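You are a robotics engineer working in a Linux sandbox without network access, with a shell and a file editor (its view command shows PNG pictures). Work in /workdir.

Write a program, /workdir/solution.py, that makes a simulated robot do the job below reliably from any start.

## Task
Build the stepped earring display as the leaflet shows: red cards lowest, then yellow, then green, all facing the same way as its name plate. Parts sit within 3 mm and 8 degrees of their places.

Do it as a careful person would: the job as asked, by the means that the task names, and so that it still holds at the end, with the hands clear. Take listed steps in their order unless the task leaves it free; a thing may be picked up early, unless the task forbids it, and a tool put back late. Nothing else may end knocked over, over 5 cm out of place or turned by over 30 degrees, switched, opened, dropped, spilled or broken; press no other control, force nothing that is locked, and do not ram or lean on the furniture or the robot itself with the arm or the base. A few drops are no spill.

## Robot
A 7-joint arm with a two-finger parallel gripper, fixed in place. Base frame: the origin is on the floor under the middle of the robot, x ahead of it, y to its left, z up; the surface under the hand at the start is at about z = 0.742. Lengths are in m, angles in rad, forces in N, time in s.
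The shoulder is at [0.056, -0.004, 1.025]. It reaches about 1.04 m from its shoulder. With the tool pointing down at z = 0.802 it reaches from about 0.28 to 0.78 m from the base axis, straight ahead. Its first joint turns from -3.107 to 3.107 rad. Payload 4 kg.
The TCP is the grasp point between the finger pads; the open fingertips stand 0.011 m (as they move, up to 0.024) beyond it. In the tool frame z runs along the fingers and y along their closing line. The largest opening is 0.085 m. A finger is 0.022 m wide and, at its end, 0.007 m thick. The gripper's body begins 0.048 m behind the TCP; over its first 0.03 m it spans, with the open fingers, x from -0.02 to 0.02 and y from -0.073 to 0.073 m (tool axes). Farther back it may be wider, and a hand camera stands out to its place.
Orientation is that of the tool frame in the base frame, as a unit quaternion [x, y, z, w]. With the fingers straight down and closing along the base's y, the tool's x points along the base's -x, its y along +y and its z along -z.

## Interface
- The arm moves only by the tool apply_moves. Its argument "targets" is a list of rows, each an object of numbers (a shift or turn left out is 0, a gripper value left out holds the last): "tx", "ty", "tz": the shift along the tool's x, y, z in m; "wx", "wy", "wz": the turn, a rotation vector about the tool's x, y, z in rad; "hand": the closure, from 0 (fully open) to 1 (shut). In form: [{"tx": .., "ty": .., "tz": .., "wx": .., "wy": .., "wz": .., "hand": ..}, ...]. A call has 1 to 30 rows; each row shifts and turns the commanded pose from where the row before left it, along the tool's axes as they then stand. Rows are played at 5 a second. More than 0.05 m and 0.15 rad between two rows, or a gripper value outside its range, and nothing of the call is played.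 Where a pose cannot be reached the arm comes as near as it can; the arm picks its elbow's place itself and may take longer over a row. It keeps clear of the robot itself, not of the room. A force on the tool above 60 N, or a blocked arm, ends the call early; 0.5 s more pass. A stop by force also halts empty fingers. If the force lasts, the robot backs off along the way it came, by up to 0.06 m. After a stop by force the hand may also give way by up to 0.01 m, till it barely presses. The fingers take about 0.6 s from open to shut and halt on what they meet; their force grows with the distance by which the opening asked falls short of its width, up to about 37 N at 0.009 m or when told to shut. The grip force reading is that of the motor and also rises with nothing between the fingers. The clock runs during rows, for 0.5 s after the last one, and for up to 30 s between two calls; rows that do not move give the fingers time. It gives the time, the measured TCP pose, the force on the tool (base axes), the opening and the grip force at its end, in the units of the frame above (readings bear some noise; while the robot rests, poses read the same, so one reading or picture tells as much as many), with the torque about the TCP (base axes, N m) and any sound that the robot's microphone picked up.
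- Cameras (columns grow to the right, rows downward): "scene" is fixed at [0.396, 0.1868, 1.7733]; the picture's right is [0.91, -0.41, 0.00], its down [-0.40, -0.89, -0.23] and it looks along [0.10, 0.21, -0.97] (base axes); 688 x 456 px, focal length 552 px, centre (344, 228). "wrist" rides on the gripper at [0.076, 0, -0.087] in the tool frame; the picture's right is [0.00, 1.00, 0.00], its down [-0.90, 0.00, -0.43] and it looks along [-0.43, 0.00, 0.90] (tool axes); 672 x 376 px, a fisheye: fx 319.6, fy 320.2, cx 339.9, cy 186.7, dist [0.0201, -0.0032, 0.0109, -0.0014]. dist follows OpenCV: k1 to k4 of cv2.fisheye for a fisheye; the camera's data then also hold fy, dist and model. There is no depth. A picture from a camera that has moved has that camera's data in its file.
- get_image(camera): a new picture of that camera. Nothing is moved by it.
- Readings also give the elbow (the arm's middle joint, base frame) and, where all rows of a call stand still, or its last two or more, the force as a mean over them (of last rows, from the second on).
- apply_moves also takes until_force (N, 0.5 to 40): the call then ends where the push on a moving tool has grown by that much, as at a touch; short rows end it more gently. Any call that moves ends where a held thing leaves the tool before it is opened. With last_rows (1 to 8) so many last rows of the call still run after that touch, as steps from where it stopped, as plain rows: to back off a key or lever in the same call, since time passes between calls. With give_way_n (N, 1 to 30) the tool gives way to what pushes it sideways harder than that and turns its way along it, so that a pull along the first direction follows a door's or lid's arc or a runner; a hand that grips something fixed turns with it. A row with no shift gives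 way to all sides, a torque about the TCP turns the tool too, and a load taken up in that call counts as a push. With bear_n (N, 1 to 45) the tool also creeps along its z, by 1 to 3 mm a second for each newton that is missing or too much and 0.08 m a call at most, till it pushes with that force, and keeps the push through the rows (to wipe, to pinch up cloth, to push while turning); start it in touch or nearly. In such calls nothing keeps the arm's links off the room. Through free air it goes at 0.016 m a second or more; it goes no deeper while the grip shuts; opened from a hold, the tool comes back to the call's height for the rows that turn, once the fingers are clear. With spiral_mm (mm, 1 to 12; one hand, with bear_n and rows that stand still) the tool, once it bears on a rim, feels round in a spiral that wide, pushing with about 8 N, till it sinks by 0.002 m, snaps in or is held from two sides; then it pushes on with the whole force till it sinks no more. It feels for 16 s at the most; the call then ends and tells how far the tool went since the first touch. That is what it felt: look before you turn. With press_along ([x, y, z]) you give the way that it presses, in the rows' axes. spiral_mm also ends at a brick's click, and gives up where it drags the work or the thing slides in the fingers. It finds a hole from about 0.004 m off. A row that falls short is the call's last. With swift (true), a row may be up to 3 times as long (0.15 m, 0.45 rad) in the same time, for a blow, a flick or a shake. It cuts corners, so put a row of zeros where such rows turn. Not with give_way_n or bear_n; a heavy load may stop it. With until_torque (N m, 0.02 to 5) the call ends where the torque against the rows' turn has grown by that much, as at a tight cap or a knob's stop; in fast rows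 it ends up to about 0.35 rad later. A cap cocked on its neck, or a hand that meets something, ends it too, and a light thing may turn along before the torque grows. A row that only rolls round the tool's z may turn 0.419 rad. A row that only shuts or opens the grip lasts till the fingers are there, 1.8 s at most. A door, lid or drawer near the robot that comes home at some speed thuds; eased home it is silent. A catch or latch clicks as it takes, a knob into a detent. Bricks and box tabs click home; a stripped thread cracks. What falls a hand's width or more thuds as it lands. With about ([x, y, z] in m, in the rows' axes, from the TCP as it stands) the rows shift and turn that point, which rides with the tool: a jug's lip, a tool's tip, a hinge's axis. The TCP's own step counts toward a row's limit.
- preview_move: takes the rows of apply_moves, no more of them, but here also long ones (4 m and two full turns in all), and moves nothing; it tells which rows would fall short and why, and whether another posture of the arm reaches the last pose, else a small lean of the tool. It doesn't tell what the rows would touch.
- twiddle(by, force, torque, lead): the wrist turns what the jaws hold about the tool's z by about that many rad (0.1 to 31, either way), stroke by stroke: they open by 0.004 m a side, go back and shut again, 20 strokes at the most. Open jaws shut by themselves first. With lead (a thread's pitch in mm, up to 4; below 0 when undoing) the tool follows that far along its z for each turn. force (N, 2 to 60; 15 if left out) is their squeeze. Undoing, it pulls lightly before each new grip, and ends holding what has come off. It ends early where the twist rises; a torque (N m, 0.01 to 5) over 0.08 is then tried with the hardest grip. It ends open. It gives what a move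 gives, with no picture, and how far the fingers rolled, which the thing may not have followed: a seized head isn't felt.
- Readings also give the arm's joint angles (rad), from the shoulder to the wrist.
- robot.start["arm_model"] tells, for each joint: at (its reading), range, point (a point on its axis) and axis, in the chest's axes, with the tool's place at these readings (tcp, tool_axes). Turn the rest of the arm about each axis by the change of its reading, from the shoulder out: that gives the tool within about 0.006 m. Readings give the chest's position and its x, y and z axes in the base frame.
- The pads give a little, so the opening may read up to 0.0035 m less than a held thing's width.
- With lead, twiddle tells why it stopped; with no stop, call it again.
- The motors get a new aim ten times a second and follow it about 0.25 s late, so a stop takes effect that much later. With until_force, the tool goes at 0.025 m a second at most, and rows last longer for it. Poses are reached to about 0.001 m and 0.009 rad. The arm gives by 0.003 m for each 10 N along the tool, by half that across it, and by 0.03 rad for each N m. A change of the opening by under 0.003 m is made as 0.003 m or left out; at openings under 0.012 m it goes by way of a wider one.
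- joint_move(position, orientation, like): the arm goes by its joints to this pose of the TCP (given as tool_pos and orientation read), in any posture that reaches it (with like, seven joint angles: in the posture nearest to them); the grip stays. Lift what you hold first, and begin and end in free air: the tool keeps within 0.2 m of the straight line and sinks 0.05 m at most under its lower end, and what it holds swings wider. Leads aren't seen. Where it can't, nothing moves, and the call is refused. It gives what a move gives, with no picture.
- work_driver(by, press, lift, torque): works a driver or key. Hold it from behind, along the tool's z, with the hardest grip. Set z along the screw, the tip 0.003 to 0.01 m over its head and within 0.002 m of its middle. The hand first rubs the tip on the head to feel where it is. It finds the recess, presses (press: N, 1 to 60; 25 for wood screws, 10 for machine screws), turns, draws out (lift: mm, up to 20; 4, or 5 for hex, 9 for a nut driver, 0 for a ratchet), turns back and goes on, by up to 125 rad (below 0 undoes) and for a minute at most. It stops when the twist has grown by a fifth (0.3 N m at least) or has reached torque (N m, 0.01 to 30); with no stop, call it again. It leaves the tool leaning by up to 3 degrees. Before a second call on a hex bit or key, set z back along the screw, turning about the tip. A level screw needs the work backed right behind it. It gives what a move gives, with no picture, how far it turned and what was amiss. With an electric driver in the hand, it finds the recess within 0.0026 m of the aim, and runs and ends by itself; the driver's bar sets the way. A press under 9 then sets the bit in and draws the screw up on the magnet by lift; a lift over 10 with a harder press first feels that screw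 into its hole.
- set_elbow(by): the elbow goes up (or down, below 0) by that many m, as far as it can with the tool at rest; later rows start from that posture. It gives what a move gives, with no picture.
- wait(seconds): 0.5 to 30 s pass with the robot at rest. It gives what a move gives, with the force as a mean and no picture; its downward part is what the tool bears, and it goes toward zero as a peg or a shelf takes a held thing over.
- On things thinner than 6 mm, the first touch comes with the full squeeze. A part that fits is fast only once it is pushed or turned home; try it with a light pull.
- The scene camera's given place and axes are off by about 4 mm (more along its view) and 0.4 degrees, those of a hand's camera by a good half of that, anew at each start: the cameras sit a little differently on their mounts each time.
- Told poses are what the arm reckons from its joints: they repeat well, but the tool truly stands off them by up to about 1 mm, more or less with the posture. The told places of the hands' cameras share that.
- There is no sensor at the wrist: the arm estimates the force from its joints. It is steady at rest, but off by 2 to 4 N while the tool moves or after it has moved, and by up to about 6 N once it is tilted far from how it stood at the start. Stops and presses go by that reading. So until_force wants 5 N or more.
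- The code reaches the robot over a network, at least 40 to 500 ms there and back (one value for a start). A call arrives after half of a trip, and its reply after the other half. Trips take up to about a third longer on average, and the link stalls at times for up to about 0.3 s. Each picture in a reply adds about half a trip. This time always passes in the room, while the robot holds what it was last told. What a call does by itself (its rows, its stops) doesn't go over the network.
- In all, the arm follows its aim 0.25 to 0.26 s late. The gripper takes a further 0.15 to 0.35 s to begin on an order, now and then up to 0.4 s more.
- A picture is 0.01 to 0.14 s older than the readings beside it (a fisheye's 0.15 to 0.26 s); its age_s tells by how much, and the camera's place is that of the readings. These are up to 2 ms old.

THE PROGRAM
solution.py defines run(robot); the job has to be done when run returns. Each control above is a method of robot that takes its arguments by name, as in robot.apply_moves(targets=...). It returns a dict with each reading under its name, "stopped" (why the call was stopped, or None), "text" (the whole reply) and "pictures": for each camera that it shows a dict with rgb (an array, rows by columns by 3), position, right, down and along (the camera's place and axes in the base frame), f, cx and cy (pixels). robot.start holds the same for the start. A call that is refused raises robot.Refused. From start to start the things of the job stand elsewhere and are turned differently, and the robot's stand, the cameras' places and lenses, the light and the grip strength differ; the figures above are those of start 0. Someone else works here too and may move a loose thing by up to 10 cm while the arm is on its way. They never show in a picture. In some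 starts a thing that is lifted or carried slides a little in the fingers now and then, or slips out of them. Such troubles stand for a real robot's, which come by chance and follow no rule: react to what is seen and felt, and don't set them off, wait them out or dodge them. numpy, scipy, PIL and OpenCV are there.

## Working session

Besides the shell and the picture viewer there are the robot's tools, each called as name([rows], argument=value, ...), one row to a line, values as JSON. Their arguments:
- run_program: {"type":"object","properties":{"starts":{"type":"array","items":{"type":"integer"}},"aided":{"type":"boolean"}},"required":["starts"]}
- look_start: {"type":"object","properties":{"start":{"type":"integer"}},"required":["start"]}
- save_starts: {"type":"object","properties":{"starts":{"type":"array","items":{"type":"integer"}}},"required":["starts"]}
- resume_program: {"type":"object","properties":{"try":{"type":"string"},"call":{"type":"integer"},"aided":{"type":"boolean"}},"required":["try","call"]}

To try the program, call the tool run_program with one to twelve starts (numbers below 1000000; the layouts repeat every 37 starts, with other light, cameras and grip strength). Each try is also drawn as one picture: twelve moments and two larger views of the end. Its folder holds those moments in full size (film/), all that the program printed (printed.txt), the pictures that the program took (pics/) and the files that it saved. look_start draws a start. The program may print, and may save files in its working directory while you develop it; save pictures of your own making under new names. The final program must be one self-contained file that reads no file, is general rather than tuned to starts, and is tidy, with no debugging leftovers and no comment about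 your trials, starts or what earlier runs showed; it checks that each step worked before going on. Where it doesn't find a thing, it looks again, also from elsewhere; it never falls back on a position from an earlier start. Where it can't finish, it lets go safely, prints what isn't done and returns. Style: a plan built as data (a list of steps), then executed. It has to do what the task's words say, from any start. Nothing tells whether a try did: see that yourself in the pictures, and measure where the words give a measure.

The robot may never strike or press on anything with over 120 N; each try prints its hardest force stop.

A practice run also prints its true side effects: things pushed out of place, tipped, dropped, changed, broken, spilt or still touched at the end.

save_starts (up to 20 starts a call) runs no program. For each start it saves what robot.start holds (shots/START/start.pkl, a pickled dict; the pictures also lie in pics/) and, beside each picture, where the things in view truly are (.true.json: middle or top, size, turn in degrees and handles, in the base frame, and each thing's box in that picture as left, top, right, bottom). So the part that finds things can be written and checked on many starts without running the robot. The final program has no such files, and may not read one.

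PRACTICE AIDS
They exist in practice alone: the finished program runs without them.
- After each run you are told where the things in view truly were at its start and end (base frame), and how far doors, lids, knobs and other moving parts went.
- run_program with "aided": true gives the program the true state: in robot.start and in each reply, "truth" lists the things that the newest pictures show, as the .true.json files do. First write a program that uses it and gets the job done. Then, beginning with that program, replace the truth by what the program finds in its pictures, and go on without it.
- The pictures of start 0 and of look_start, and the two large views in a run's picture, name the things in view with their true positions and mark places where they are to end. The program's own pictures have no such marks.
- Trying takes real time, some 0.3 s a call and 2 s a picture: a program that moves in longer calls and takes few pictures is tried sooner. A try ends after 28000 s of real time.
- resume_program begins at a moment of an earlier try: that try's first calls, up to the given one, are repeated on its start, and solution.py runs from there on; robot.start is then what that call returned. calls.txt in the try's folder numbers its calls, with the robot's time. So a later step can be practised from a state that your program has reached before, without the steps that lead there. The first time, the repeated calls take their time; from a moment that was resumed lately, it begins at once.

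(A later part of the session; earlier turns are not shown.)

```bash
cd /workdir && cat src/30_vision.py src/40_search.py
```

```text
# ---------------------------------------------------------------- pictures

def ramp(value, low, high):
    return np.clip((value - low) / (high - low), 0, 1)


def sample(image, pixels, how=cv2.INTER_LINEAR):
    """An image's values at an array of pixel places with two leading axes."""
    return cv2.remap(image, np.ascontiguousarray(pixels, np.float32), None, how, borderMode=cv2.BORDER_REPLICATE)


class View:
    """A picture with its camera. tool, opening and held tell what the hand hides in it."""

    def __init__(self, picture, mount, tool=None, opening=None, held=None):
        self.rgb = np.asarray(picture["rgb"], np.float32)
        axes = np.column_stack([picture[key] for key in ("right", "down", "along")])
        self.told = pose(picture["position"], Rotation.from_matrix(axes).as_matrix())
        self.pose = self.told @ mount
        self.focal = np.array([picture["f"], picture.get("fy", picture["f"])])
        self.centre = np.array([picture["cx"], picture["cy"]]) - 0.5
        self.fisheye = picture.get("dist")
        self.tool, self.opening, self.held = tool, opening, held

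    @property
    def eye(self):
        return self.pose[:3, 3]

    def project(self, points):
        q = (points - self.eye) @ self.pose[:3, :3]
        if self.fisheye is None:
            return q[..., :2] / np.maximum(q[..., 2:], 1e-3) * self.focal + self.centre
        radius = np.hypot(q[..., 0], q[..., 1]) + 1e-12
        angle = np.arctan2(radius, q[..., 2])
        bent = angle * np.polyval([*self.fisheye[::-1], 1], np.minimum(angle, 1.5) ** 2)
        return q[..., :2] * (bent / radius)[..., None] * self.focal + self.centre

    def sees(self, points, others=(), owner=None):
        """Which points lie in the picture and are hidden neither by the hand nor by a part."""
        pixels = self.project(points)
        seen = ((pixels > 4) & (pixels < np.array(self.rgb.shape[1::-1]) - 5)).all(1)
        if self.fisheye is not None:
            seen &= np.linalg.norm(pixels - self.centre, axis=1) < 335
        if self.tool is not None:
            back = inverse(self.tool)
            near = np.flatnonzero(seen & (pixels[:, 1] > self.centre[1]))
            eye, local = apply(back, self.eye), apply(back, points[near])
            for box in finger_boxes(self.opening):
                seen[near] &= ~box.hides(eye, local, 0.001 if owner is self.held is not None else 0.002)
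        for part in [*others, self.held]:
            if part is not None and part is not owner:
                seen &= ~part.hides(self.eye, points, 0.0008)
        if owner is not None:
            seen &= ~owner.hides(self.eye, points, -0.0009)
        return seen

    @cached_property
    def grain(self):
        """The direction of the edges as a doubled angle, with a length that grows with contrast."""
        smooth = cv2.GaussianBlur(self.rgb, (0, 0), 0.8)
        gx, gy = (cv2.Sobel(smooth, cv2.CV_32F, *order, scale=1 / 8) for order in ((1, 0), (0, 1)))
        power = (gx * gx + gy * gy).sum(2) + (2.5 + 0.02 * smooth.mean(2)) ** 2
        return np.dstack([(gx * gx - gy * gy).sum(2) / power, 2 * (gx * gy).sum(2) / power])

    def paint(self, surface):
        """How much each pixel looks like a kind of surface, from 0 to 1."""
        return self.paints[surface] / np.float32(255)

    @cached_property
    def paints(self):
        smooth = cv2.GaussianBlur(self.rgb, (0, 0), 0.7)
        hue, saturation, value = cv2.split(cv2.cvtColor(smooth, cv2.COLOR_RGB2HSV))
        red, green, blue = cv2.split(smooth + 4)
        kernel = np.ones((15, 15), np.uint8)

        def tint(middle, spread, least):
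            away = np.abs((hue - middle + 180) % 360 - 180)
            return ramp(away, spread + 8, spread) * ramp(saturation, least, least + 0.15) * ramp(value, 15, 30)

        wood = ramp(red / green, 1.03, 1.15)
        paints = {"red": tint(3, 17, 0.3), "yellow": tint(48, 12, 0.42), "green": tint(113, 33, 0.15),
                  "rim": np.linalg.norm(self.grain, axis=2),
                  "wood": wood, "walnut": wood * ramp(green / np.median(green), 1.0, 0.7),
                  "ridge": ramp(blue / cv2.morphologyEx(blue, cv2.MORPH_OPEN, kernel[:11, :11]), 1.05, 1.4),
                  "groove": ramp(green / cv2.morphologyEx(green, cv2.MORPH_CLOSE, kernel), 0.8, 0.5),
                  "glint": ramp(green / cv2.morphologyEx(green, cv2.MORPH_OPEN, kernel), 1.2, 1.8)
                  * ramp(green / blue, 1.4, 1.9)}
        return {surface: np.uint8(255 * paint + 0.5) for surface, paint in paints.items()}

    def like(self, colour, tolerance, darkest):
        """How near each pixel is to a colour in any shade down to darkest times as bright, from 0 to 1."""
        red, green, blue = cv2.split(np.log((cv2.GaussianBlur(self.rgb, (0, 0), 1.2) + 4) / np.float32(colour + 4)))
        away = np.hypot(red - green, 0.7 * (blue - green))
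        return ramp(away, 1.3 * tolerance, 0.7 * tolerance) * ramp(np.exp(green), 0.7 * darkest, 1.3 * darkest)


# ---------------------------------------------------------------- measuring

Outline = namedtuple("Outline", "points pixels normals dark")

# How far a fit may shift a part along, and turn it about, its own x, y and z.
SLIDING = (0.02, 0.02, 0.0003, 1e-4, 1e-4, 0.2)
LEVEL = (0.02, 0.02, 0.002, 1e-4, 1e-4, 0.2)
LEANING = (0.005, 0.005, 0.0003, 0.1, 1e-4, 0.05)
FLOATING = (0.02, 0.02, 0.02, 1e-4, 1e-4, 0.2)
LYING = (0.02, 0.0003, 0.02, 1e-4, 0.2, 1e-4)
ACROSS = (1e-5, 0.01, 1e-5, 1e-5, 1e-5, 0.03)
FREE = (0.01, 0.01, 0.01, 0.1, 0.1, 0.1)
IN_HAND = (0.0002, 0.0001, 0.0001, 0.001, 0.001, 0.001)
SLIPPING = (0.003, 0.0001, 0.003, 0.001, 0.01, 0.001)
IN_SEAT = (0.001, 0.001, 0.0001, 1e-4, 1e-4, 0.005)
IN_SLOT = (0.0007, 0.0003, 0.0003, 0.03, 0.001, 0.005)


def outline(view, parts, others=()):
    """The edges of some parts as this picture should show them."""
    rows = []
    for part in parts:
        edges = part.edges(view.eye)
        edges = edges[np.abs((unit(edges[:, :3] - view.eye) * edges[:, 3:6]).sum(1)) < 0.98]
        near = [other for other in {*parts, *others} if distance(other.pose, part.pose) < 0.25]
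        rows.append(edges[view.sees(edges[:, :3], near, part)])
    rows = np.vstack(rows)
    points = rows[:, :3]
    pixels = view.project(points)
    normals = unit(view.project(points + 1e-4 * rows[:, 3:6]) - pixels)[:, ::-1] * [1, -1]
    inward = view.project(points + 1e-4 * rows[:, 6:9]) - pixels
    normals *= np.where((inward * normals).sum(1) < 0, -1, 1)[:, None]
    return Outline(points, pixels, normals, rows[:, 9])


def support(view, pixels, normals):
    """For rows of pixel places, how far the picture has an edge with that normal at each: -1 to 1."""
    doubled = np.column_stack([normals[:, 0] ** 2 - normals[:, 1] ** 2, 2 * normals.prod(1)])
    return (sample(view.grain, pixels) * doubled).sum(-1)


def agreement(views, parts, others=()):
    """How well the pictures bear out the parts' outline: about 0.1 where they are not there."""
    votes = [np.zeros(10)]
    for view in views:
        seen = outline(view, parts, others)
        if len(seen.points):
            votes.append(support(view, seen.pixels[None], seen.normals)[0])
    return float(np.concatenate(votes).mean())


def best_offset(view, seen, radius):
    """The shift in pixels at which an outline agrees best with the picture."""
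    ticks = np.arange(-radius, radius + 1.0)
    offsets = np.stack(np.meshgrid(ticks, ticks), -1).reshape(-1, 2)
    some = slice(None, None, len(seen.points) // 300 + 1)
    score = support(view, seen.pixels[some] + offsets[:, None], seen.normals[some]).mean(1)
    return offsets[np.argmax(score - 0.04 * (offsets ** 2).sum(1) / radius ** 2)]


def match(view, seen, window, offset):
    """How far along its normal the picture's edge lies from each sample, and how plain it is."""
    steps = np.arange(-window - 2, window + 2.1, 0.5)
    across = seen.pixels[:, None] + offset + steps[:, None] * seen.normals[:, None]
    along = 0.7 * (seen.normals[:, ::-1] * [1, -1])[:, None]
    profile = sum(sample(view.rgb, across + k * along, cv2.INTER_CUBIC) for k in (-1, 0, 1)) / 3
    slope = 2 * ndimage.gaussian_filter1d(profile, 1.3, axis=1, order=1)
    strength = np.where(seen.dark[:, None] > 0, np.maximum(-slope.sum(2) / 1.7, 0), np.linalg.norm(slope, axis=2))
    before, here, after, steps = strength[:, :-2], strength[:, 1:-1], strength[:, 2:], steps[1:-1]
    merit = ((here >= before) & (here > after) & (np.abs(steps) <= window)) * np.sqrt(here)
    rows, best = np.arange(len(here)), (merit * np.exp(-(steps / window) ** 2)).argmax(1)
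    before, here, after = before[rows, best], here[rows, best], after[rows, best]
    fine = np.clip(0.25 * (before - after) / np.minimum(before - 2 * here + after, -1e-6), -0.5, 0.5)
    return steps[best] + fine, ramp(here, 3, 13) * (merit[rows, best] > 0)


def fit(views, groups, freedom, others=(), radius=5, calibrate=False):
    """Moves each rigid group of parts until its outline lies on the edges in the pictures.

    radius is how many pixels the outlines may be off at first. With calibrate, the camera's
    seat on the hand is fitted too and the views are corrected by it.
    """
    everything = [*others, *itertools.chain(*groups)]
    spread = np.concatenate([np.tile(freedom, len(groups)), np.tile([2e-4] * 3 + [3e-4] * 3, len(views)),
                             np.repeat([0.004, 0.008] if calibrate else [1e-7, 1e-7], 3)])
    total = np.zeros(len(spread))
    starts = [view.pose for view in views]
    for reach, window in ((radius, 3), (radius // 2, 3), (0, 3), (0, 2), (0, 1.5), (0, 1.5)):
        normal, right = np.diag(spread ** -2.0), -total / spread ** 2
        for (v, view), (g, group) in itertools.product(enumerate(views), enumerate(groups)):
            seen = outline(view, group, everything)
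            if len(seen.points) < 8:
                continue
            offset = best_offset(view, seen, reach) if reach else np.zeros(2)
            miss, weight = match(view, seen, window, offset)
            weight = weight / (1 + (4 * miss / window) ** 2) / 0.5 ** 2
            slope = np.column_stack([((view.project(seen.points + 1e-5 * axis) - seen.pixels) * seen.normals).sum(1)
                                     for axis in AXES]) / 1e-5
            own, camera = group[0].pose[:3, :3], view.pose[:3, :3]
            twist, swing = (np.cross(seen.points - centre, slope) for centre in (group[0].pose[:3, 3], view.eye))
            jacobian = np.hstack([slope @ own, twist @ own, -slope, -swing, -slope @ camera, -swing @ camera])
            blocks = (g, len(groups) + v, len(groups) + len(views))
            columns = np.concatenate([np.arange(6) + 6 * block for block in blocks])
            normal[np.ix_(columns, columns)] += jacobian.T @ (jacobian * weight[:, None])
            right[columns] += jacobian.T @ (weight * (miss + seen.normals @ offset))
        change = np.linalg.solve(normal, right)
        total += change
        for group, twist in zip(groups, change.reshape(-1, 2, 3)):
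            carry(group, group[0].pose @ pose(*twist))
        mount = pose(*total[-6:].reshape(2, 3))
        for view, start, twist in zip(views, starts, total.reshape(-1, 2, 3)[len(groups):]):
            view.pose = moved(start, *twist) @ mount
    for view, start in zip(views, starts):
        view.pose = start @ mount


def fit_in_slot(views, card, others):
    """Fits a card that is thought to be upright but may lean either way in its slot."""
    def leaning(angle):
        return Part(card.kind, leant(card.pose, angle, SLOT_DEPTH / 2), slotted=True)

    card.pose = max(map(leaning, np.linspace(-0.12, 0.12, 13)), key=lambda part: agreement(views, [part], others)).pose
    fit(views, [[card]], IN_SLOT, others, radius=0)


def fit_in_hand(view, part):
    """Fits a held part, which may have slid down the fingers and, less often, across them."""
    def merit(at):
        part.pose = at
        return agreement([view], [part])

    start, longest = part.pose, 0.012 if part.kind == "rail" else 0.045
    lower = max((raised(start, -slide) for slide in np.arange(0, longest, 0.0007)), key=merit)
    part.pose = lower if merit(lower) > max(merit(start) + 0.15, 0.2) else start
    fit([view], [[part]], IN_HAND, radius=3)
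    plain, sight = part.pose, unit(part.middle - view.eye)
    part.pose = max((moved(lower, far * sight + high * UP) for far in np.linspace(-0.01, 0.01, 11)
                     for high in (-0.001, 0, 0.001)), key=merit)
    fit([view], [[part]], SLIPPING, radius=2)
    across = part.pose
    part.pose = across if distance(across, plain) > 0.003 and merit(across) > merit(plain) + 0.12 else plain


def fit_standing(views, part, others):
    """Fits a part that stands on the table, or a card in its holder."""
    fit(views, [[part]], SLIDING, others, radius=4)
    if part.slotted and 0.15 < agreement(views, [part], others) < 0.55:
        fit(views, [[part]], LEANING, others, radius=2)


def carry(group, goal):
    """Puts a group's first part at goal; the others ride along."""
    motion = goal @ inverse(group[0].pose)
    for part in group:
        part.pose = motion @ part.pose


# ---------------------------------------------------------------- searching

CELL = 0.002


def spots(xs, ys):
    return np.array(list(itertools.product(xs, ys)), float)


def ring(radius):
    return circle(np.zeros(3), radius, 0.01)[:, :2]


def probes(family):
    """What a part looks like from above: rows of surface, height, places and weight."""
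    if family == "base":
        xs, ys = np.linspace(-0.118, 0.118, 12), np.linspace(-0.073, 0.073, 8)
        around = np.vstack([spots(xs, (-0.09, 0.09)), spots((-0.135, 0.135), ys)])
        within = np.vstack([spots(xs, ys[[0, 3, 4, -1]]), spots(xs[[0, -1]], ys)])
        return [("walnut", BOARD, within, 0.6), ("walnut", BOARD, around, -0.6),
                ("glint", BOARD + 0.011, spots((-PIN_X, PIN_X), (-ROW_PITCH, 0, ROW_PITCH)), 0.6),
                ("glint", BOARD + 0.011, within, -0.6)]
    if family == "rail":
        xs = [-PIN_X, PIN_X, *(k * SLOT_PITCH + d for k in (-1, 0, 1) for d in np.linspace(-0.019, 0.019, 4))]
        return [("groove", BOARD, spots(xs, [0]), 1.2), ("groove", BOARD, spots(xs, (-0.009, 0.009)), -0.7),
                ("groove", BOARD, spots((-0.093, -0.031, 0.031, 0.093), [0]), -0.5),
                ("wood", BOARD, spots(xs, (-0.008, 0.008)), 0.2)]
    if family == "overturned rail":
        xs = np.linspace(-0.115, 0.115, 16)
        around = np.vstack([spots(xs, (-0.024, 0.024)), spots((-0.132, 0.132), (-0.004, 0, 0.004))])
        return [(surface, BOARD, places, sign * weight) for surface, sign in (("wood", 1), ("walnut", -1))
                for places, weight in ((spots(xs, (-0.004, 0.004)), 1), (around, -1))]
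    if family == "post":
        return [("yellow", height, ring(radius), weight)
                for height in (0.008, 0.024) for radius, weight in ((0.005, 0.5), (0.024, -0.5))]
    top, xs = SLOT_FLOOR + CARD_HEIGHT, np.linspace(-0.02, 0.02, 9)
    if family == "flat card":
        return [("rim", 0.001, np.vstack([spots(xs, (-y, y)), spots((-x, x), 1.4 * xs)]), weight)
                for x, y, weight in ((0.022, 0.03, 1), (0.028, 0.036, -0.7))]
    return [("ridge", top, spots(xs, [0]), 1.3), ("ridge", top, spots(xs, (-0.006, 0.006)), -1.0),
            ("ridge", top, spots((-0.028, 0.028), [0]), -0.3)]


class Chart:
    """Pictures laid over one another on level planes above a square of the table."""

    def __init__(self, views, middle, half):
        self.views, self.corner = views, middle - [half, half, 0]
        ticks = np.arange(0, 2 * half, CELL)
        self.grid = self.corner + np.stack([*np.meshgrid(ticks, ticks), np.zeros((len(ticks),) * 2)], -1)
        self.layers = {}

    def places(self, view, height):
        """Where each cell lies in a picture, and whether it shows there."""
        points = self.grid + height * UP
        coarse = points[::3, ::3]
        seen = view.sees(coarse.reshape(-1, 3)).reshape(coarse.shape[:2])
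        return view.project(points), seen.repeat(3, 0).repeat(3, 1)[:len(points), :len(points)]

    def layer(self, surface, height):
        if (surface, height) not in self.layers:
            total, count = 0, 0.3
            for view in self.views:
                pixels, seen = self.places(view, height)
                total, count = total + seen * sample(view.paint(surface), pixels), count + seen
            self.layers[surface, height] = cv2.GaussianBlur((total / count).astype(np.float32), (0, 0), 0.8)
        return self.layers[surface, height]

    def guesses(self, family, count):
        """The likeliest poses of a part of this family, the best first."""
        turns = {"post": 1, "card": 24, "flat card": 24}.get(family, 90)
        best, best_angle = np.full(self.grid.shape[:2], -np.inf), np.zeros(self.grid.shape[:2])
        rows = probes(family)
        half = int(max(np.linalg.norm(row[2], axis=1).max() for row in rows) / CELL) + 2
        for angle in np.arange(turns) * np.pi / turns:
            kernels = {}
            for surface, height, places, weight in rows:
                kernel = kernels.setdefault((surface, height), np.zeros((2 * half + 1,) * 2, np.float32))
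                cells = np.rint(places @ turn(z=angle)[:2, :2].T / CELL).astype(int) + half
                np.add.at(kernel, (cells[:, 1], cells[:, 0]), weight / len(places))
            score = sum(cv2.filter2D(self.layer(*key), -1, kernel, borderType=cv2.BORDER_CONSTANT)
                        for key, kernel in kernels.items())
            best_angle[score > best] = angle
            best = np.maximum(best, score)
        peaks = np.argwhere((best == ndimage.maximum_filter(best, 11)) & (best > 0.1))
        peaks = sorted(map(tuple, peaks), key=lambda cell: -best[cell])[:count]
        self.debug = [best[cell] for cell in peaks]  # DEBUG
        return [pose(self.grid[cell], (0, 0, best_angle[cell])) for cell in peaks]

    def search(self, family, count, known):
        """The standing parts of a family, other than the known ones, that the pictures bear out."""
        found = []
        for guess in self.guesses(family, count):
            if any(part.shape.family == family and distance(part.pose, guess) < 0.012 for part in known):
                continue
            if family == "card":
                part = Part("red card", raised(guess, SLOT_FLOOR), slotted=True)
                fit_standing(self.views, part, known)
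                found.append(max((Part(f"{colour} card", part.pose @ turn(z=angle), slotted=True)
                                  for colour in COLOURS for angle in (0, np.pi)),
                                 key=lambda card: colouring(self.views, card, known)))
            else:
                for kind in (kind for kind in SHAPES if SHAPES[kind].family == family):
                    found.append(Part(kind, guess))
                    fit_standing(self.views, found[-1], known)
        kept = []
        for part in sorted(found, key=lambda part: -agreement(self.views, [part], known)):
            if is_there(self.views, part, known + kept):
                kept.append(part)
        return kept


def filled(corners, shape):
    """A mask of the convex hull of some places, given as column and row."""
    mask = np.zeros(shape, np.uint8)
    if len(corners):
        cv2.fillConvexPoly(mask, cv2.convexHull(np.rint(corners).astype(np.int32)), 1)
    return mask > 0


class Tabletop:
    """The table's colour and extent, the cards' holder, and the things that are not of this job.

    edge is a pose on the table's near edge before the robot, with its y pointing inland.
    """

    def __init__(self, chart, known, robot):
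        self.corner, self.grid = chart.corner, chart.grid
        around = apply(known[0].pose, list(itertools.product(np.linspace(-0.16, 0.16, 40), (-0.095, 0.095), [0])))
        self.colour = np.median(np.vstack([sample(view.rgb, view.project(around)[None])[0, view.sees(around, known)]
                                           for view in chart.views]), axis=0)
        bare = np.zeros(self.grid.shape[:2], bool)
        votes, count, colours = np.zeros(bare.shape), np.zeros(bare.shape, int), []
        for view in chart.views:
            pixels, seen = chart.places(view, 0)
            alike = ndimage.binary_opening(sample(view.like(self.colour, 0.08, 0.3), pixels) > 0.5, iterations=2)
            bare |= seen & alike
            votes += seen * (alike - 0.5)
            count += seen
            colours.append(np.uint8(sample(view.rgb, pixels)) * seen[..., None])
        middle = len(colours) - 1 - count // 2
        median = np.take_along_axis(np.sort(colours, axis=0), middle[None, ..., None], axis=0)[0]
        self.edge = self.find_edge(np.float32(median), votes > 0, robot)
        inside = (self.grid - self.edge[:3, 3]) @ self.edge[:3, 1] > 0
        labels = ndimage.label(ndimage.binary_opening(inside & (votes > 0), iterations=3))[0]
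        self.top = self.footprint(self.grid[labels == np.bincount(labels.ravel(), minlength=2)[1:].argmax() + 1])
        covered = self.top & ~bare
        for part in known:
            if not part.slotted:
                covered &= ~self.footprint(part.skin)
        covered = ndimage.binary_fill_holes(ndimage.binary_opening(covered, np.ones((7, 7))))
        covered = ndimage.binary_propagation(ndimage.binary_erosion(covered, iterations=12), mask=covered)
        cards = self.footprint([part.middle for part in known if part.slotted])
        self.holder = ndimage.binary_propagation(cards & covered, mask=covered)
        self.things = covered & ~self.holder
        self.fields = [CELL * (ndimage.distance_transform_edt(~mask) - ndimage.distance_transform_edt(mask))
                       for mask in (self.things, self.holder)]

    def find_edge(self, colours, table, robot):
        """The straight line before the robot along all of which the table's colour gives way to another."""
        def step(edge):
            inland, outside = sample(layers, (apply(edge, sides) - self.corner)[..., :2] / CELL)
            change = np.linalg.norm(np.median(inland - outside, axis=0)[1:])
            return (inland - outside)[:, 0].mean() + 3 * min(change, 0.25) * inland[:, 0].mean() ** 3

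        layers = cv2.GaussianBlur(np.dstack([table, np.log(colours + 4)]), (0, 0), 1)
        sides = np.array([[(x, y, 0) for x in np.linspace(-0.3, 0.4, 70)] for y in (0.005, -0.005)])
        return max((robot @ turn(z=angle) @ shift(y=ahead)
                    for angle in np.arange(-0.4, 0.4, 0.008) for ahead in np.arange(0.12, 0.6, 0.003)), key=step)

    def footprint(self, points):
        return filled((np.reshape(points, (-1, 3)) - self.corner)[:, :2] / CELL, self.grid.shape[:2])

    def read(self, field, points):
        cells = (np.asarray(points) - self.corner)[:, 1::-1] / CELL
        return ndimage.map_coordinates(field, cells.T, order=1, mode="nearest")

    def from_things(self, points):
        """How far points lie from the other things, seen from above; below 0 over them."""
        return self.read(self.fields[0], points)

    def from_holder(self, points):
        return self.read(self.fields[1], points)

    def inland(self, points):
        return apply(inverse(self.edge), points)[..., 1]


def share(views, part, others, surface, *axes):
    """How much the points of a grid in a part's frame look like a kind of surface."""
    points = apply(part.pose, list(itertools.product(*axes)))
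    votes = [sample(view.paint(surface), view.project(points)[None])[0, view.sees(points, set(others) - {part})]
             for view in views]
    return float(np.concatenate([[0], *votes]).mean())


def band_share(views, card, others):
    heights = CARD_HEIGHT - np.array([0.004, 0.008, 0.013])
    return share(views, card, others, card.kind.split()[0], np.linspace(-0.019, 0.019, 9), [0], heights)


def colouring(views, part, others):
    """How far a part has its own colour in the pictures, up to 1."""
    if part.shape.family == "post":
        return share(views, part, others, "yellow", [0], [0], np.linspace(0.1, 0.9, 9) * part.shape.height)
    if part.shape.family != "card":
        return share(views, part, others, "wood", np.linspace(-0.09, 0.09, 9), (-0.008, 0.008), [BOARD])
    views = [view for view in views if unit(part.middle - view.eye) @ part.pose[:3, 1] > 0.2]
    body = share(views, part, others, part.kind.split()[0], (-0.018, 0, 0.018), [0], (0.022, 0.029, 0.036))
    return band_share(views, part, others) - body


def is_there(views, part, others):
    """Whether there is room for a part, and both outline and colour speak for it."""
    least = {"base": 0.4, "rail": 0.68, "post": 0.48, "card": 0.42}[part.shape.family]
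    return (all(other.gap([part.middle]) > 0.005 and other.gap(part.skin) > -0.0035 for other in others)
            and agreement(views, [part], others) > least and colouring(views, part, others) > 0.4)


def plate_contrast(views, base):
    """How much paler the middle of the base's front is than its ends, beside the name plate."""
    ratios = []
    for view in views:
        if unit(apply(base, (0, -0.08, 0)) - view.eye) @ base[:3, 1] > 0.15:
            xs = np.linspace(-0.122, 0.122, 62)
            points = apply(base, [(x, -0.08, BOARD / 2) for x in xs])
            seen, green = view.sees(points), sample(view.rgb, view.project(points)[None])[0, :, 1] + 5
            plate, ends = green[seen & (np.abs(xs) < 0.09)], green[seen & (np.abs(xs) > 0.108)]
            if len(plate) > 15 and len(ends) > 2:
                ratios.append(np.percentile(plate, 60) / np.median(ends))
    return float(np.median(ratios)) if ratios else 0.0
```

```bash
cd /workdir && cat src/45_fallen.py src/50_arm.py src/60_bench.py
```

```text
# ---------------------------------------------------------------- finding a part that has fallen

VOXEL = 0.004
CARD_STOCK = np.array([1.2, 1.0, 0.96])     # a card's colour as a multiple of the table's
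RAIL_ROLLS = [leant(np.eye(4), quarters * np.pi / 2, BOARD / 2) for quarters in range(4)]

Sighting = namedtuple("Sighting", "merit part views")


def paints_of(view, kind, table_colour, others):
    """How much each pixel looks like the body and like the top of a part, leaving out known parts."""
    family = SHAPES[kind].family
    if family == "post":
        paints = np.dstack([view.paint("yellow")] * 2)
    else:
        stock = view.like(table_colour * CARD_STOCK, 0.15, 0.6)
        stock *= 0.4 + 0.6 * ramp(view.rgb[..., 1] / table_colour[1], 0.6, 1.5)
        paints = np.dstack([stock, np.maximum(stock, view.paint(kind.split()[0]))])
        paints *= 1 - view.like(table_colour, 0.08, 0.3)[..., None]
        burnt_out = ramp(view.rgb[..., :2].min(2, keepdims=True), 238, 250)
        paints = np.maximum(paints, burnt_out)
    paints = cv2.morphologyEx(paints.astype(np.float32), cv2.MORPH_CLOSE, np.ones((5, 5), np.uint8))
    for part in others:
        if part.shape.family == family:
            paints[filled(view.project(part.skin), paints.shape[:2])] = 0.1
    return cv2.GaussianBlur(paints, (0, 0), 1.2)


def cloud(views, paints, cells, top, others):
    """For each cell in space, the mean paints of the pictures that show it against the table."""
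    def shows(view, points):
        behind = view.eye + (points - view.eye) * ((view.eye - top.corner)[2] / (view.eye - points)[:, 2:])
        return view.sees(points, others) & (top.read(1.0 * top.top, behind) > 0.5) & (top.from_things(behind) > 0.006)

    votes = np.array([sample(paint, view.project(cells.reshape(len(cells), -1, 3))).reshape(-1, 2)
                      for view, paint in zip(views, paints)])
    likely = np.flatnonzero(votes[..., 1].sum(0) > 1.0)
    seen = np.array([shows(view, cells.reshape(-1, 3)[likely]) for view in views])[..., None]
    field = np.zeros(votes.shape[1:])
    field[likely] = (votes[:, likely] * seen).sum(0) / (seen.sum(0) + 1.5)
    return field.T.reshape(2, *cells.shape[:3])


def feelers(kind):
    """Rows of points round a part's middle, the paint that is asked for there, and its weight."""
    half = SHAPES[kind].height / 2
    if SHAPES[kind].family == "post":
        body = [(*place, z) for place in ring(0.006)[::3] for z in np.linspace(0.003 - half, half - 0.003, 5)]
        top = [(0, 0, half + z) for z in (0.004, 0.008, 0.011)]
        beside = [(*place, z) for place in ring(0.019)[::2] for z in (0.004 - half, 0, half - 0.004, half + 0.006)]
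    else:
        xs = np.linspace(-0.018, 0.018, 4)
        body = list(itertools.product(xs, [0], np.linspace(-0.026, 0.01, 4)))
        top = list(itertools.product(xs, [0], (0.018, 0.026)))
        beside = [*itertools.product((-0.028, 0.028), [0], np.linspace(-0.026, 0.026, 4)),
                  *itertools.product(xs, [0], (-0.036, 0.036)),
                  *itertools.product((-0.018, 0.018), (-0.012, 0.012), (-0.026, 0.01))]
    return [(np.array(body), 0, 0.75), (np.array(top), 1, 0.25), (np.array(beside), 0, -0.7)]


def rough_poses(fields, corner, kind):
    """Poses in which a part fills one of the dense places of a cloud, by a random search."""
    random, rows = np.random.default_rng(0), feelers(kind)
    dense = ndimage.gaussian_filter(fields[0] ** 2, 2)
    peaks = np.argwhere((dense == ndimage.maximum_filter(dense, 13)) & (dense > 0.005))
    for peak in sorted(peaks, key=lambda cell: -dense[tuple(cell)])[:5]:
        turns = Rotation.from_quat(random.normal(size=(300, 4))).as_matrix()
        middles, best = np.tile(peak * VOXEL, (len(turns), 1)), np.full(len(turns), -np.inf)
        for scale in np.geomspace(1, 0.06, 150):
            new_turns = Rotation.from_rotvec(random.normal(0, 0.35 * scale, middles.shape)).as_matrix() @ turns
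            new_middles = middles + random.normal(0, 0.009 * scale, middles.shape)
            score = 0
            for points, paint, weight in rows:
                cells = (new_turns @ points.T + new_middles[..., None]).transpose(1, 0, 2) / VOXEL
                score += weight * ndimage.map_coordinates(fields[paint], cells, order=1).mean(1)
            better = score > best
            turns[better], middles[better], best[better] = new_turns[better], new_middles[better], score[better]
        kept = []
        for i in np.argsort(-best):
            if len(kept) < 6 and all(turns[i, :, 2] @ T[:3, 2] < 0.9 for T in kept):
                kept.append(pose(corner + middles[i], turns[i]) @ shift(z=-SHAPES[kind].height / 2))
        yield from kept


def rail_poses(views, near):
    """Poses in which a rail may lie, on the table or on other parts, level or sloping."""
    for height in np.arange(0, 0.1, 0.015):
        chart = Chart(views, near + height * UP, 0.25)
        yield from (guess @ turn(y=slope) for guess in chart.guesses("rail", 3) for slope in (0, 0.15, -0.15))
        yield from (leant(guess, np.pi, BOARD / 2) for guess in chart.guesses("overturned rail", 5))


def flat_poses(views, near):
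    """Poses in which a card may lie flat, on the table or on a board."""
    for height in (0.0012, BOARD + 0.0012):
        for guess in Chart(views, near + height * UP, 0.2).guesses("flat card", 3):
            yield guess @ turn(x=np.pi / 2) @ shift(z=-CARD_HEIGHT / 2)


def turned_over(part):
    """A part as it lies, and turned by half a turn about its x, its y and its z."""
    half = shift(z=part.shape.height / 2)
    return [Part(part.kind, part.pose @ half @ pose(rotation=spin) @ inverse(half))
            for spin in (np.zeros(3), *np.pi * AXES)]


def by_band(views, card, last, others):
    """The card turned so that its band is where the pictures show one.

    Where they show none, it has its back to them and is taken to have toppled from the pose last.
    """
    def likelihood(card):
        facing = np.mean([unit(card.middle - view.eye) @ card.pose[:3, 1] for view in views])
        return colouring(views, card, others) - 0.15 * facing + 0.04 * card.pose[:3, 0] @ last[:3, 0]

    return max(turned_over(card), key=likelihood)


def find_fallen(views, lost, near, top, others):
    """The likeliest pose of a lost part that lies anyhow near a point on the table."""
    def merit(part):
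        points = np.vstack([part.skin, part.middle])
        heights = points[:, 2] - near[2]
        close = [other for other in others if distance(other.pose, part.pose) < 0.22]
        gap = min([heights.min(), *(other.gap(points) for other in close)])
        sunk = max(0.0, -0.002 - gap, 0.008 - top.from_things([part.middle])[0])
        afloat = max(0.0, min(gap, np.maximum(heights - BOARD, top.from_holder(points)).min()) - 0.006)
        doubled = sum(np.mean(other.shape.solids[0].gap(apply(inverse(other.pose), points)) < 0.003)
                      for other in close if other.shape.family == "card")
        upright = 0.04 * part.pose[2, 2] * (part.kind == "rail")
        return agreement(views, [part], others) + upright - 30 * sunk - 15 * afloat - doubled ** 2

    if lost.kind == "rail":
        guesses = rail_poses(views, near)
    else:
        cells = near - [0.16, 0.16, VOXEL] + VOXEL * np.stack(np.indices((80, 80, 42)), -1)
        fields = cloud(views, [paints_of(view, lost.kind, top.colour, others) for view in views], cells, top, others)
        guesses = rough_poses(fields, cells[0, 0, 0], lost.kind)
    if lost.shape.family == "card":
        guesses = [*guesses, *flat_poses(views, near)]
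    found = [Part(lost.kind, guess) for guess in (lost.pose, *guesses)]
    for count in (len(found), 8, 4):
        found = found[:count]
        if lost.shape.family == "card":
            found = [by_band(views, card, lost.pose, others) for card in found]
        if lost.kind == "rail" and count <= 8:
            found = [Part("rail", rail.pose @ roll) for rail in found for roll in RAIL_ROLLS]
        for part in found:
            fit(views, [[part]], FREE, others, radius=4)
        found.sort(key=merit, reverse=True)
    print("  fallen", *["%.2f z%.0f %s|" % (merit(p), 1000 * (p.middle[2] - near[2]), p.pose[2, :3].round(2)) for p in found[:3]])  # DEBUG
    return Sighting(merit(found[0]), found[0], views)


# ---------------------------------------------------------------- the arm

def tool_pose(point, camera_side, lean=(0, 0, 0)):
    """Fingers down with the camera toward the heading camera_side, then turned by lean."""
    return moved(pose(point, (0, 0, camera_side)) @ turn(x=np.pi), spin=lean)


class Arm:
    """Moves the tool to poses given in the robot's frame."""

    def __init__(self, robot):
        self.robot, self.reading = robot, robot.start
        self.aim = self.tool
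        model = robot.start["arm_model"]
        joints = np.array(model["point"])
        self.shoulder = np.array([*joints[0, :2], joints[1, 2]]) + robot.start["chest position"]
        self.upper, self.fore, self.hand = np.linalg.norm(np.diff([*joints[1::2], model["tcp"]], axis=0), axis=1)
        self.span = self.upper + self.fore - 0.004

    @property
    def tool(self):
        return pose(self.reading["tool_pos"], Rotation.from_quat(self.reading["orientation"]).as_matrix())

    @property
    def opening(self):
        return self.reading["opening"]

    def bearing(self, point):
        return float(np.arctan2(point[1] - self.shoulder[1], point[0] - self.shoulder[0]))

    def outward(self, point):
        return unit((point - self.shoulder) * [1, 1, 0])

    def roll(self, T):
        """How far the hand is turned about itself from having its camera on the side away from the robot."""
        return wrap(np.arctan2(T[1, 0] + T[0, 1], T[0, 0] - T[1, 1]) - self.bearing(T[:3, 3]))

    def wrist(self, T):
        """The wrist's centre as seen from the shoulder."""
        return T[:3, 3] - self.hand * T[:3, 2] - self.shoulder

    def posture(self, T):
        """The joint angles for a tool pose with the elbow up, or None where it is out of reach."""
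        wrist = self.wrist(T)
        length = np.linalg.norm(wrist)
        if not 0.26 < length <= self.span:
            return None
        side = unit(np.cross(UP, wrist))
        lift = np.arccos((self.upper ** 2 + length ** 2 - self.fore ** 2) / (2 * self.upper * length))
        upper = np.cos(lift) * unit(wrist) + np.sin(lift) * np.cross(unit(wrist), side)
        fore = unit(wrist - self.upper * upper)
        hinge = unit(np.cross(fore, T[:3, 2]))
        twist = np.arctan2(np.cross(hinge, side) @ fore, hinge @ side)
        rest = self.roll(T) - twist
        return np.array([np.arctan2(wrist[1], wrist[0]), np.arctan2(np.cross(UP, upper) @ side, upper[2]), 0,
                         np.arccos(upper @ fore), twist, np.arccos(fore @ T[:3, 2]),
                         rest + wrap(np.arctan2(hinge @ T[:3, 0], -hinge @ T[:3, 1]) - rest)])

    def strain(self, T):
        """0 for an easy pose, more near the arm's limits, infinite beyond them."""
        q = self.posture(T)
        if q is None or q[1] < 0.2 or abs(q[4]) > 2.2 or not 0.25 < q[5] < 2.0 or abs(q[6]) > 2.8:
            return np.inf
        excess = np.array([0.5 - q[3], abs(q[4]) - 1.7, 0.6 - q[5], q[5] - 1.65, abs(q[6]) - 2.3])
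        return np.maximum(excess, 0) @ (4, 2, 4, 10, 2)

    def within_reach(self, T):
        """The pose, shifted toward or away from the robot where the arm would be stretched or folded."""
        wrist = self.wrist(T)
        elbow = self.upper * np.array([np.sin(0.22), np.cos(0.22)])
        nearest = elbow[0] + np.sqrt(max(self.fore ** 2 - (elbow[1] - wrist[2]) ** 2, 0.03))
        farthest = np.sqrt(max((self.span - 0.0005) ** 2 - wrist[2] ** 2, 0.2))
        radius = np.hypot(*wrist[:2])
        return moved(T, (np.clip(radius, nearest, farthest) - radius) * unit(wrist * [1, 1, 0]))

    def arc(self, start, goal):
        """Poses from start to goal round the robot, rolling the way that the wrist allows."""
        def polar(T):
            bearing = self.bearing(T[:3, 3])
            lean = unit(np.cross(-UP, T[:3, 2])) * np.arccos(np.clip(-T[2, 2], -1, 1))
            radius = np.hypot(*(T[:2, 3] - self.shoulder[:2]))
            return np.array([bearing, radius, T[2, 3], self.roll(T), *apply(turn(z=-bearing), lean)])

        a, b = polar(start), polar(goal)
        count = int(max(distance(start, goal) / 0.03, np.abs(b - a).max() / 0.11)) + 1
        path = []
        for bearing, radius, z, roll, *lean in np.linspace(a, b, count + 1)[1:]:
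            around = pose((*self.shoulder[:2], 0), (0, 0, bearing))
            path.append(around @ tool_pose((radius, 0, z), roll, lean))
        return path

    def call(self, control, **arguments):
        try:
            self.reading = control(**arguments)
        except self.robot.Refused as refusal:
            raise Trouble(f"a move was refused ({refusal})") from refusal

    def play(self, rows, **options):
        """One call of apply_moves. Tells whether it was stopped."""
        self.call(self.robot.apply_moves, targets=rows, **options)
        if self.reading["stopped"]:
            self.aim = self.tool
            if "left the tool" in self.reading["stopped"]:
                raise Dropped("the part has slipped out of the fingers")
        return bool(self.reading["stopped"])

    def follow(self, path, step=0.04, rest=0, opening=None, touch=None):
        """Plays a list of poses. Tells whether it ended at a touch."""
        rows, at = [], self.aim
        for goal in path:
            by, spin = difference(goal, at)
            count = int(max(np.linalg.norm(by) / step, np.linalg.norm(spin) / 0.145)) + 1
            for _ in range(count):
                values = np.concatenate([by @ at[:3, :3], spin @ at[:3, :3]]) / count
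                rows.append(dict(zip(("tx", "ty", "tz", "wx", "wy", "wz"), map(float, values))))
                at = moved(at, by / count, spin / count)
        rows += [{"tx": 0.0} for _ in range(rest)]
        if opening is not None:
            rows[0]["hand"] = float(np.clip(1 - opening / WIDEST, 0, 1))
        options = {} if touch is None else {"until_force": touch}
        for first in range(0, len(rows), 30):
            if self.play(rows[first:first + 30], **options):
                if touch is None:
                    raise Trouble(f"the arm was stopped ({self.reading['stopped']})")
                return True
        miss, twist = difference(self.tool, at)
        if np.linalg.norm(miss) > 0.012 or np.linalg.norm(twist) > 0.05:
            self.aim = self.tool
            raise FellShort("the arm fell short of its goal")
        self.aim = moved(at, miss / 2, twist * (np.linalg.norm(twist) > 0.012))
        return False

    def go(self, goal, **how):
        return self.follow([goal], **how)

    def swing(self, goal):
        self.follow([self.within_reach(T) for T in self.arc(self.aim, goal)], rest=2)

    def shift_by(self, by, **how):
        return self.go(moved(self.aim, by), **how)

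    def set_opening(self, opening):
        self.follow([], rest=3, opening=opening)

    def feel_in(self, direction):
        """Bears on a rim and feels round in a spiral until the held part sinks in."""
        self.play([{"tx": 0.0}] * 3, bear_n=8, spiral_mm=4, press_along=(direction @ self.tool[:3, :3]).tolist())
        print("  SPIRAL", self.reading["stopped"], self.reading.get("the tool went since the first touch"))  # DEBUG
        self.aim = self.tool

    def unfold(self, goal):
        """Goes to a pose in free air by the joints, ending with the elbow up."""
        self.call(self.robot.joint_move, position=goal[:3, 3].tolist(), like=self.posture(goal).tolist(),
                  orientation=Rotation.from_matrix(goal[:3, :3]).as_quat().tolist())
        self.aim = self.tool


# ---------------------------------------------------------------- looking round

TABLE = 0.742             # about; the true height is measured

# Camera place, point looked at and roll of the hand. Places are counted from the base on the
# table: to the right, away from the robot and up.
GLANCE = (((-0.1, -0.05, 0.37), (-0.12, 0, 0), 0.8), ((0, 0, 0.37), (0, 0, 0), 0.0),
          ((0.1, -0.05, 0.37), (0.12, 0, 0), -0.8))
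PLATE_SIGHTS = (((0.06, -0.27, 0.27), (0, -0.08, 0), -1.6), ((-0.06, -0.27, 0.27), (0, -0.08, 0), 1.6))
CLOSE_UP = (((0.1, -0.12, 0.31), (0.02, 0, 0.04), -1.2), ((0, -0.02, 0.32), (0, 0, 0.04), 0.0),
            ((-0.1, -0.12, 0.31), (-0.02, 0, 0.04), 1.2))
AROUND = (((0.16, 0, 0.3), (0, 0, 0), -1.2), ((0.02, -0.17, 0.3), (0, 0, 0), -1.2), ((0, 0.06, 0.3), (0, 0, 0), 0.0),
          ((-0.04, -0.03, 0.3), (0, 0, 0), 0.8), ((-0.16, 0, 0.3), (0, 0, 0), 1.2))
OVERVIEW = (((0.26, -0.32, 0.28), (0.24, -0.10, 0), -2.2), ((0.25, -0.08, 0.36), (0.27, -0.06, 0), -1.2),
            ((0.12, -0.10, 0.33), (0.02, -0.08, 0), -1.6), ((0.00, 0.00, 0.36), (0.00, -0.08, 0), 0.0),
            ((-0.12, -0.10, 0.33), (-0.02, -0.08, 0), 1.6), ((-0.25, -0.14, 0.34), (-0.27, -0.08, 0), 1.2),
            ((-0.30, -0.40, 0.27), (-0.26, -0.14, 0), 1.9), ((-0.12, -0.30, 0.26), (-0.14, -0.10, 0), 2.4))


class Bench:
    """What stands on the table, and the looking that keeps this up to date."""

    def __init__(self, robot):
        self.robot, self.arm = robot, Arm(robot)
        self.mount = np.eye(4)
        self.camera = inverse(self.arm.tool) @ View(robot.start["pictures"]["wrist"], self.mount).told
        self.table = TABLE
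        self.built, self.loose = [], []     # the display so far, its base first; the other parts
        self.lost = []                      # parts that have gone astray, as they were last known
        self.top = None
        self.held = None                    # the part in the fingers, in the tool's frame

    def snap(self):
        picture = self.robot.get_image(camera="wrist")["pictures"]["wrist"]
        held = self.held and Part(self.held.kind, self.arm.tool @ self.held.pose)
        return View(picture, self.mount, self.arm.tool, self.arm.opening, held)

    def frame_at(self, point):
        """Axes on the table under a point: x to the robot's right, y away from it."""
        return pose((*point[:2], self.table), (0, 0, self.arm.bearing(point) - np.pi / 2))

    def viewpoint(self, eye, target, roll):
        """A tool pose in reach that shows target, clear of the fingers, from about eye."""
        for ease in np.linspace(0, 1, 21):
            sight = unit(target - eye)
            lean = unit(np.cross(-UP, sight)) * np.arccos(-sight[2])
            T = tool_pose(eye, self.arm.bearing(eye) + roll * (1 - ease / 2), lean)
            T = T @ turn(y=0.25) @ shift(*-self.camera[:3, 3])
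            if self.arm.strain(T) < 1:
                return T
            eye = eye + 0.02 * self.arm.outward(eye) * np.sign(0.55 - np.linalg.norm(self.arm.wrist(T)))
        raise Trouble("a place cannot be looked at")

    def look(self, frame, sights):
        """Pictures from high above the table, one for each row of eye, target and roll."""
        views = []
        for eye, target, roll in sights:
            self.arm.swing(self.viewpoint(apply(frame, eye), apply(frame, target), roll))
            views.append(self.snap())
        return views

    @property
    def base(self):
        return self.built[0]

    def others(self, *parts):
        return [part for part in self.built + self.loose if part not in parts]

    def find_base(self):
        """Looks for the base, first where the scene camera points and then to both sides."""
        scene = self.robot.start["pictures"]["scene"]
        eye, along = np.array(scene["position"]), np.array(scene["along"])
        ahead = 0.55 * self.arm.outward(eye + along * (TABLE - eye[2]) / along[2])
        frames = [self.frame_at(self.arm.shoulder + apply(turn(z=swing), ahead)) for swing in (0, -0.7, 0.7, -1.4)]
        self.arm.unfold(self.viewpoint(*apply(frames[0], GLANCE[0][:2]), GLANCE[0][2]))
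        for frame in frames:
            views = self.look(frame, GLANCE)
            for guess in Chart(views, frame[:3, 3], 0.4).guesses("base", 2):
                base = Part("base", guess)
                fit(views, [[base]], FLOATING, radius=8, calibrate=True)
                if is_there(views, base, []):
                    return base, views
                for view in views:
                    view.pose = view.told
        raise Trouble("the base is not found")

    def survey(self):
        """Finds every part, and with them the table's height and how the camera sits on the hand."""
        base, views = self.find_base()
        self.mount, self.table = inverse(views[0].told) @ views[0].pose, base.pose[2, 3]
        frame = self.frame_at(base.middle)
        views += self.look(frame, OVERVIEW)
        fit(views, [[base]], FLOATING, calibrate=True)
        self.built, self.table = [base], base.pose[2, 3]
        self.loose = self.chart(views).search("rail", 6, self.built)
        fit(views, [[part] for part in self.others()], FLOATING, radius=2, calibrate=True)
        self.mount, self.table = inverse(views[0].told) @ views[0].pose, base.pose[2, 3]
        self.take_stock(views)
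        self.face_base(views)
        under_robot = pose((*self.arm.shoulder[:2], self.table), frame[:3, :3])
        self.top = Tabletop(self.chart(views), self.others(), under_robot)

    def missing(self, kind):
        """How many parts of a kind are not accounted for."""
        return KIT[kind] - [part.kind for part in [*self.others(), self.held] if part].count(kind)

    def strays(self, kind):
        return [part for part in self.lost if part.kind == kind][:max(0, self.missing(kind))]

    def forget_found(self):
        self.lost = [part for kind in KIT for part in self.strays(kind)]

    def lose_held(self):
        """The held part has left the fingers; it counts as lost until it is seen again."""
        if self.held:
            self.lost.append(Part(self.held.kind, self.arm.tool @ self.held.pose))
        self.held = None

    def take_stock(self, views):
        """Checks that the standing parts are still there and searches for others that stand."""
        for part in list(self.loose):
            if part.slotted:
                fit_in_slot(views, part, self.others(part))
            fit_standing(views, part, self.others(part))
            if not is_there(views, part, self.others(part)):
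                self.loose.remove(part)
                self.lost.append(Part(part.kind, part.pose))
        chart = self.chart(views)
        for family, count in (("rail", 6), ("post", 10), ("card", 18), ("rail", 12), ("post", 20), ("card", 45)):
            if any(SHAPES[kind].family == family and self.missing(kind) > 0 for kind in KIT):
                for part in chart.search(family, count, self.others()):
                    if self.missing(part.kind) > 0:
                        self.loose.append(part)
        self.forget_found()
        print("  stock", len(self.loose), "RESCUE missing" * any(map(self.missing, KIT)), [kind for kind in KIT if self.missing(kind)])  # DEBUG

    def haunts(self, part, earlier):
        """Where to look for a lost part: at its last places, then at the likeliest ones of the whole table."""
        yield from (part.middle, *earlier)
        frame = self.frame_at(self.base.middle)
        views = self.look(frame, OVERVIEW)
        tiles = apply(frame, list(itertools.product((-0.375, -0.125, 0.125, 0.375), (-0.25, 0), [0])))
        sightings = [find_fallen(views, part, tile, self.top, self.others()) for tile in tiles]
        for sighting in sorted(sightings, key=lambda sighting: -sighting.merit)[:4]:
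            yield sighting.part.middle
        yield apply(self.frame_at(part.middle), (0.04, -0.04, 0))

    def seek(self, part, earlier=()):
        """Finds out how a lost part lies. Gives the pictures of it."""
        likely, certain = {"post": (0.42, 0.5), "card": (0.42, 0.66), "rail": (0.65, 0.72)}[part.shape.family]
        sightings = []
        for place in self.haunts(part, earlier):
            frame = self.frame_at(place) @ shift(y=np.clip(self.top.from_things([place])[0] - 0.07, -0.15, 0))
            sightings.append(find_fallen(self.look(frame, AROUND), part, frame[:3, 3], self.top, self.others()))
            if sightings[-1].merit > certain:
                break
        merit, found, views = max(sightings, key=lambda sighting: sighting.merit)
        if merit < likely:
            raise Trouble(f"a fallen {part.kind} is not found")
        print("  found", views[-1].index, mm(found.middle))  # DEBUG
        part.pose = found.pose
        if part.shape.family == "post":
            part.pose = part.pose @ turn(z=np.arctan2(part.pose[2, 1], part.pose[2, 0]))
        return views

    def find_display(self, views):
        """Finds the display again, also where it has been moved."""
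        here = self.base.pose

        def found_near(guess):
            carry(self.built, guess @ turn(z=np.pi * (guess[:3, 0] @ here[:3, 0] < 0)))
            fit(views, [self.built], LEVEL, radius=8)
            return agreement(views, self.built) > 0.45

        if not found_near(here) and not any(map(found_near, Chart(views, here[:3, 3], 0.3).guesses("base", 5))):
            carry(self.built, here)
            raise Trouble("the display is not found")

    def look_again(self, attempt):
        """Looks the whole table over, from other places at each attempt."""
        aside = turn(z=2.4 * attempt) @ shift(x=0.03) @ turn(z=-2.4 * attempt)
        views = self.look(self.frame_at(self.base.middle) @ aside, OVERVIEW)
        self.find_display(views)
        return views

    def chart(self, views):
        return Chart(views, apply(self.frame_at(self.base.middle), (0, -0.08, 0)), 0.5)

    def face_base(self, views):
        """Turns the base's frame so that its front is the side with the name plate.

        Only the near side shows; where that is plain wood, the plate is on the far one.
        """
        near, far = sorted((self.base.pose @ turn(z=angle) for angle in (0, np.pi)),
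                           key=lambda T: -T[:3, 1] @ self.arm.outward(T[:3, 3]))
        contrast = plate_contrast(views, near)
        if contrast < 1.5:
            contrast = plate_contrast(self.look(self.frame_at(self.base.middle), PLATE_SIGHTS), near) or contrast
        print("plate", plate_contrast(views, near), contrast)  # DEBUG
        if not contrast:
            raise Trouble("the sides of the base cannot be seen")
        self.base.pose = near if contrast > 1.27 else far
```

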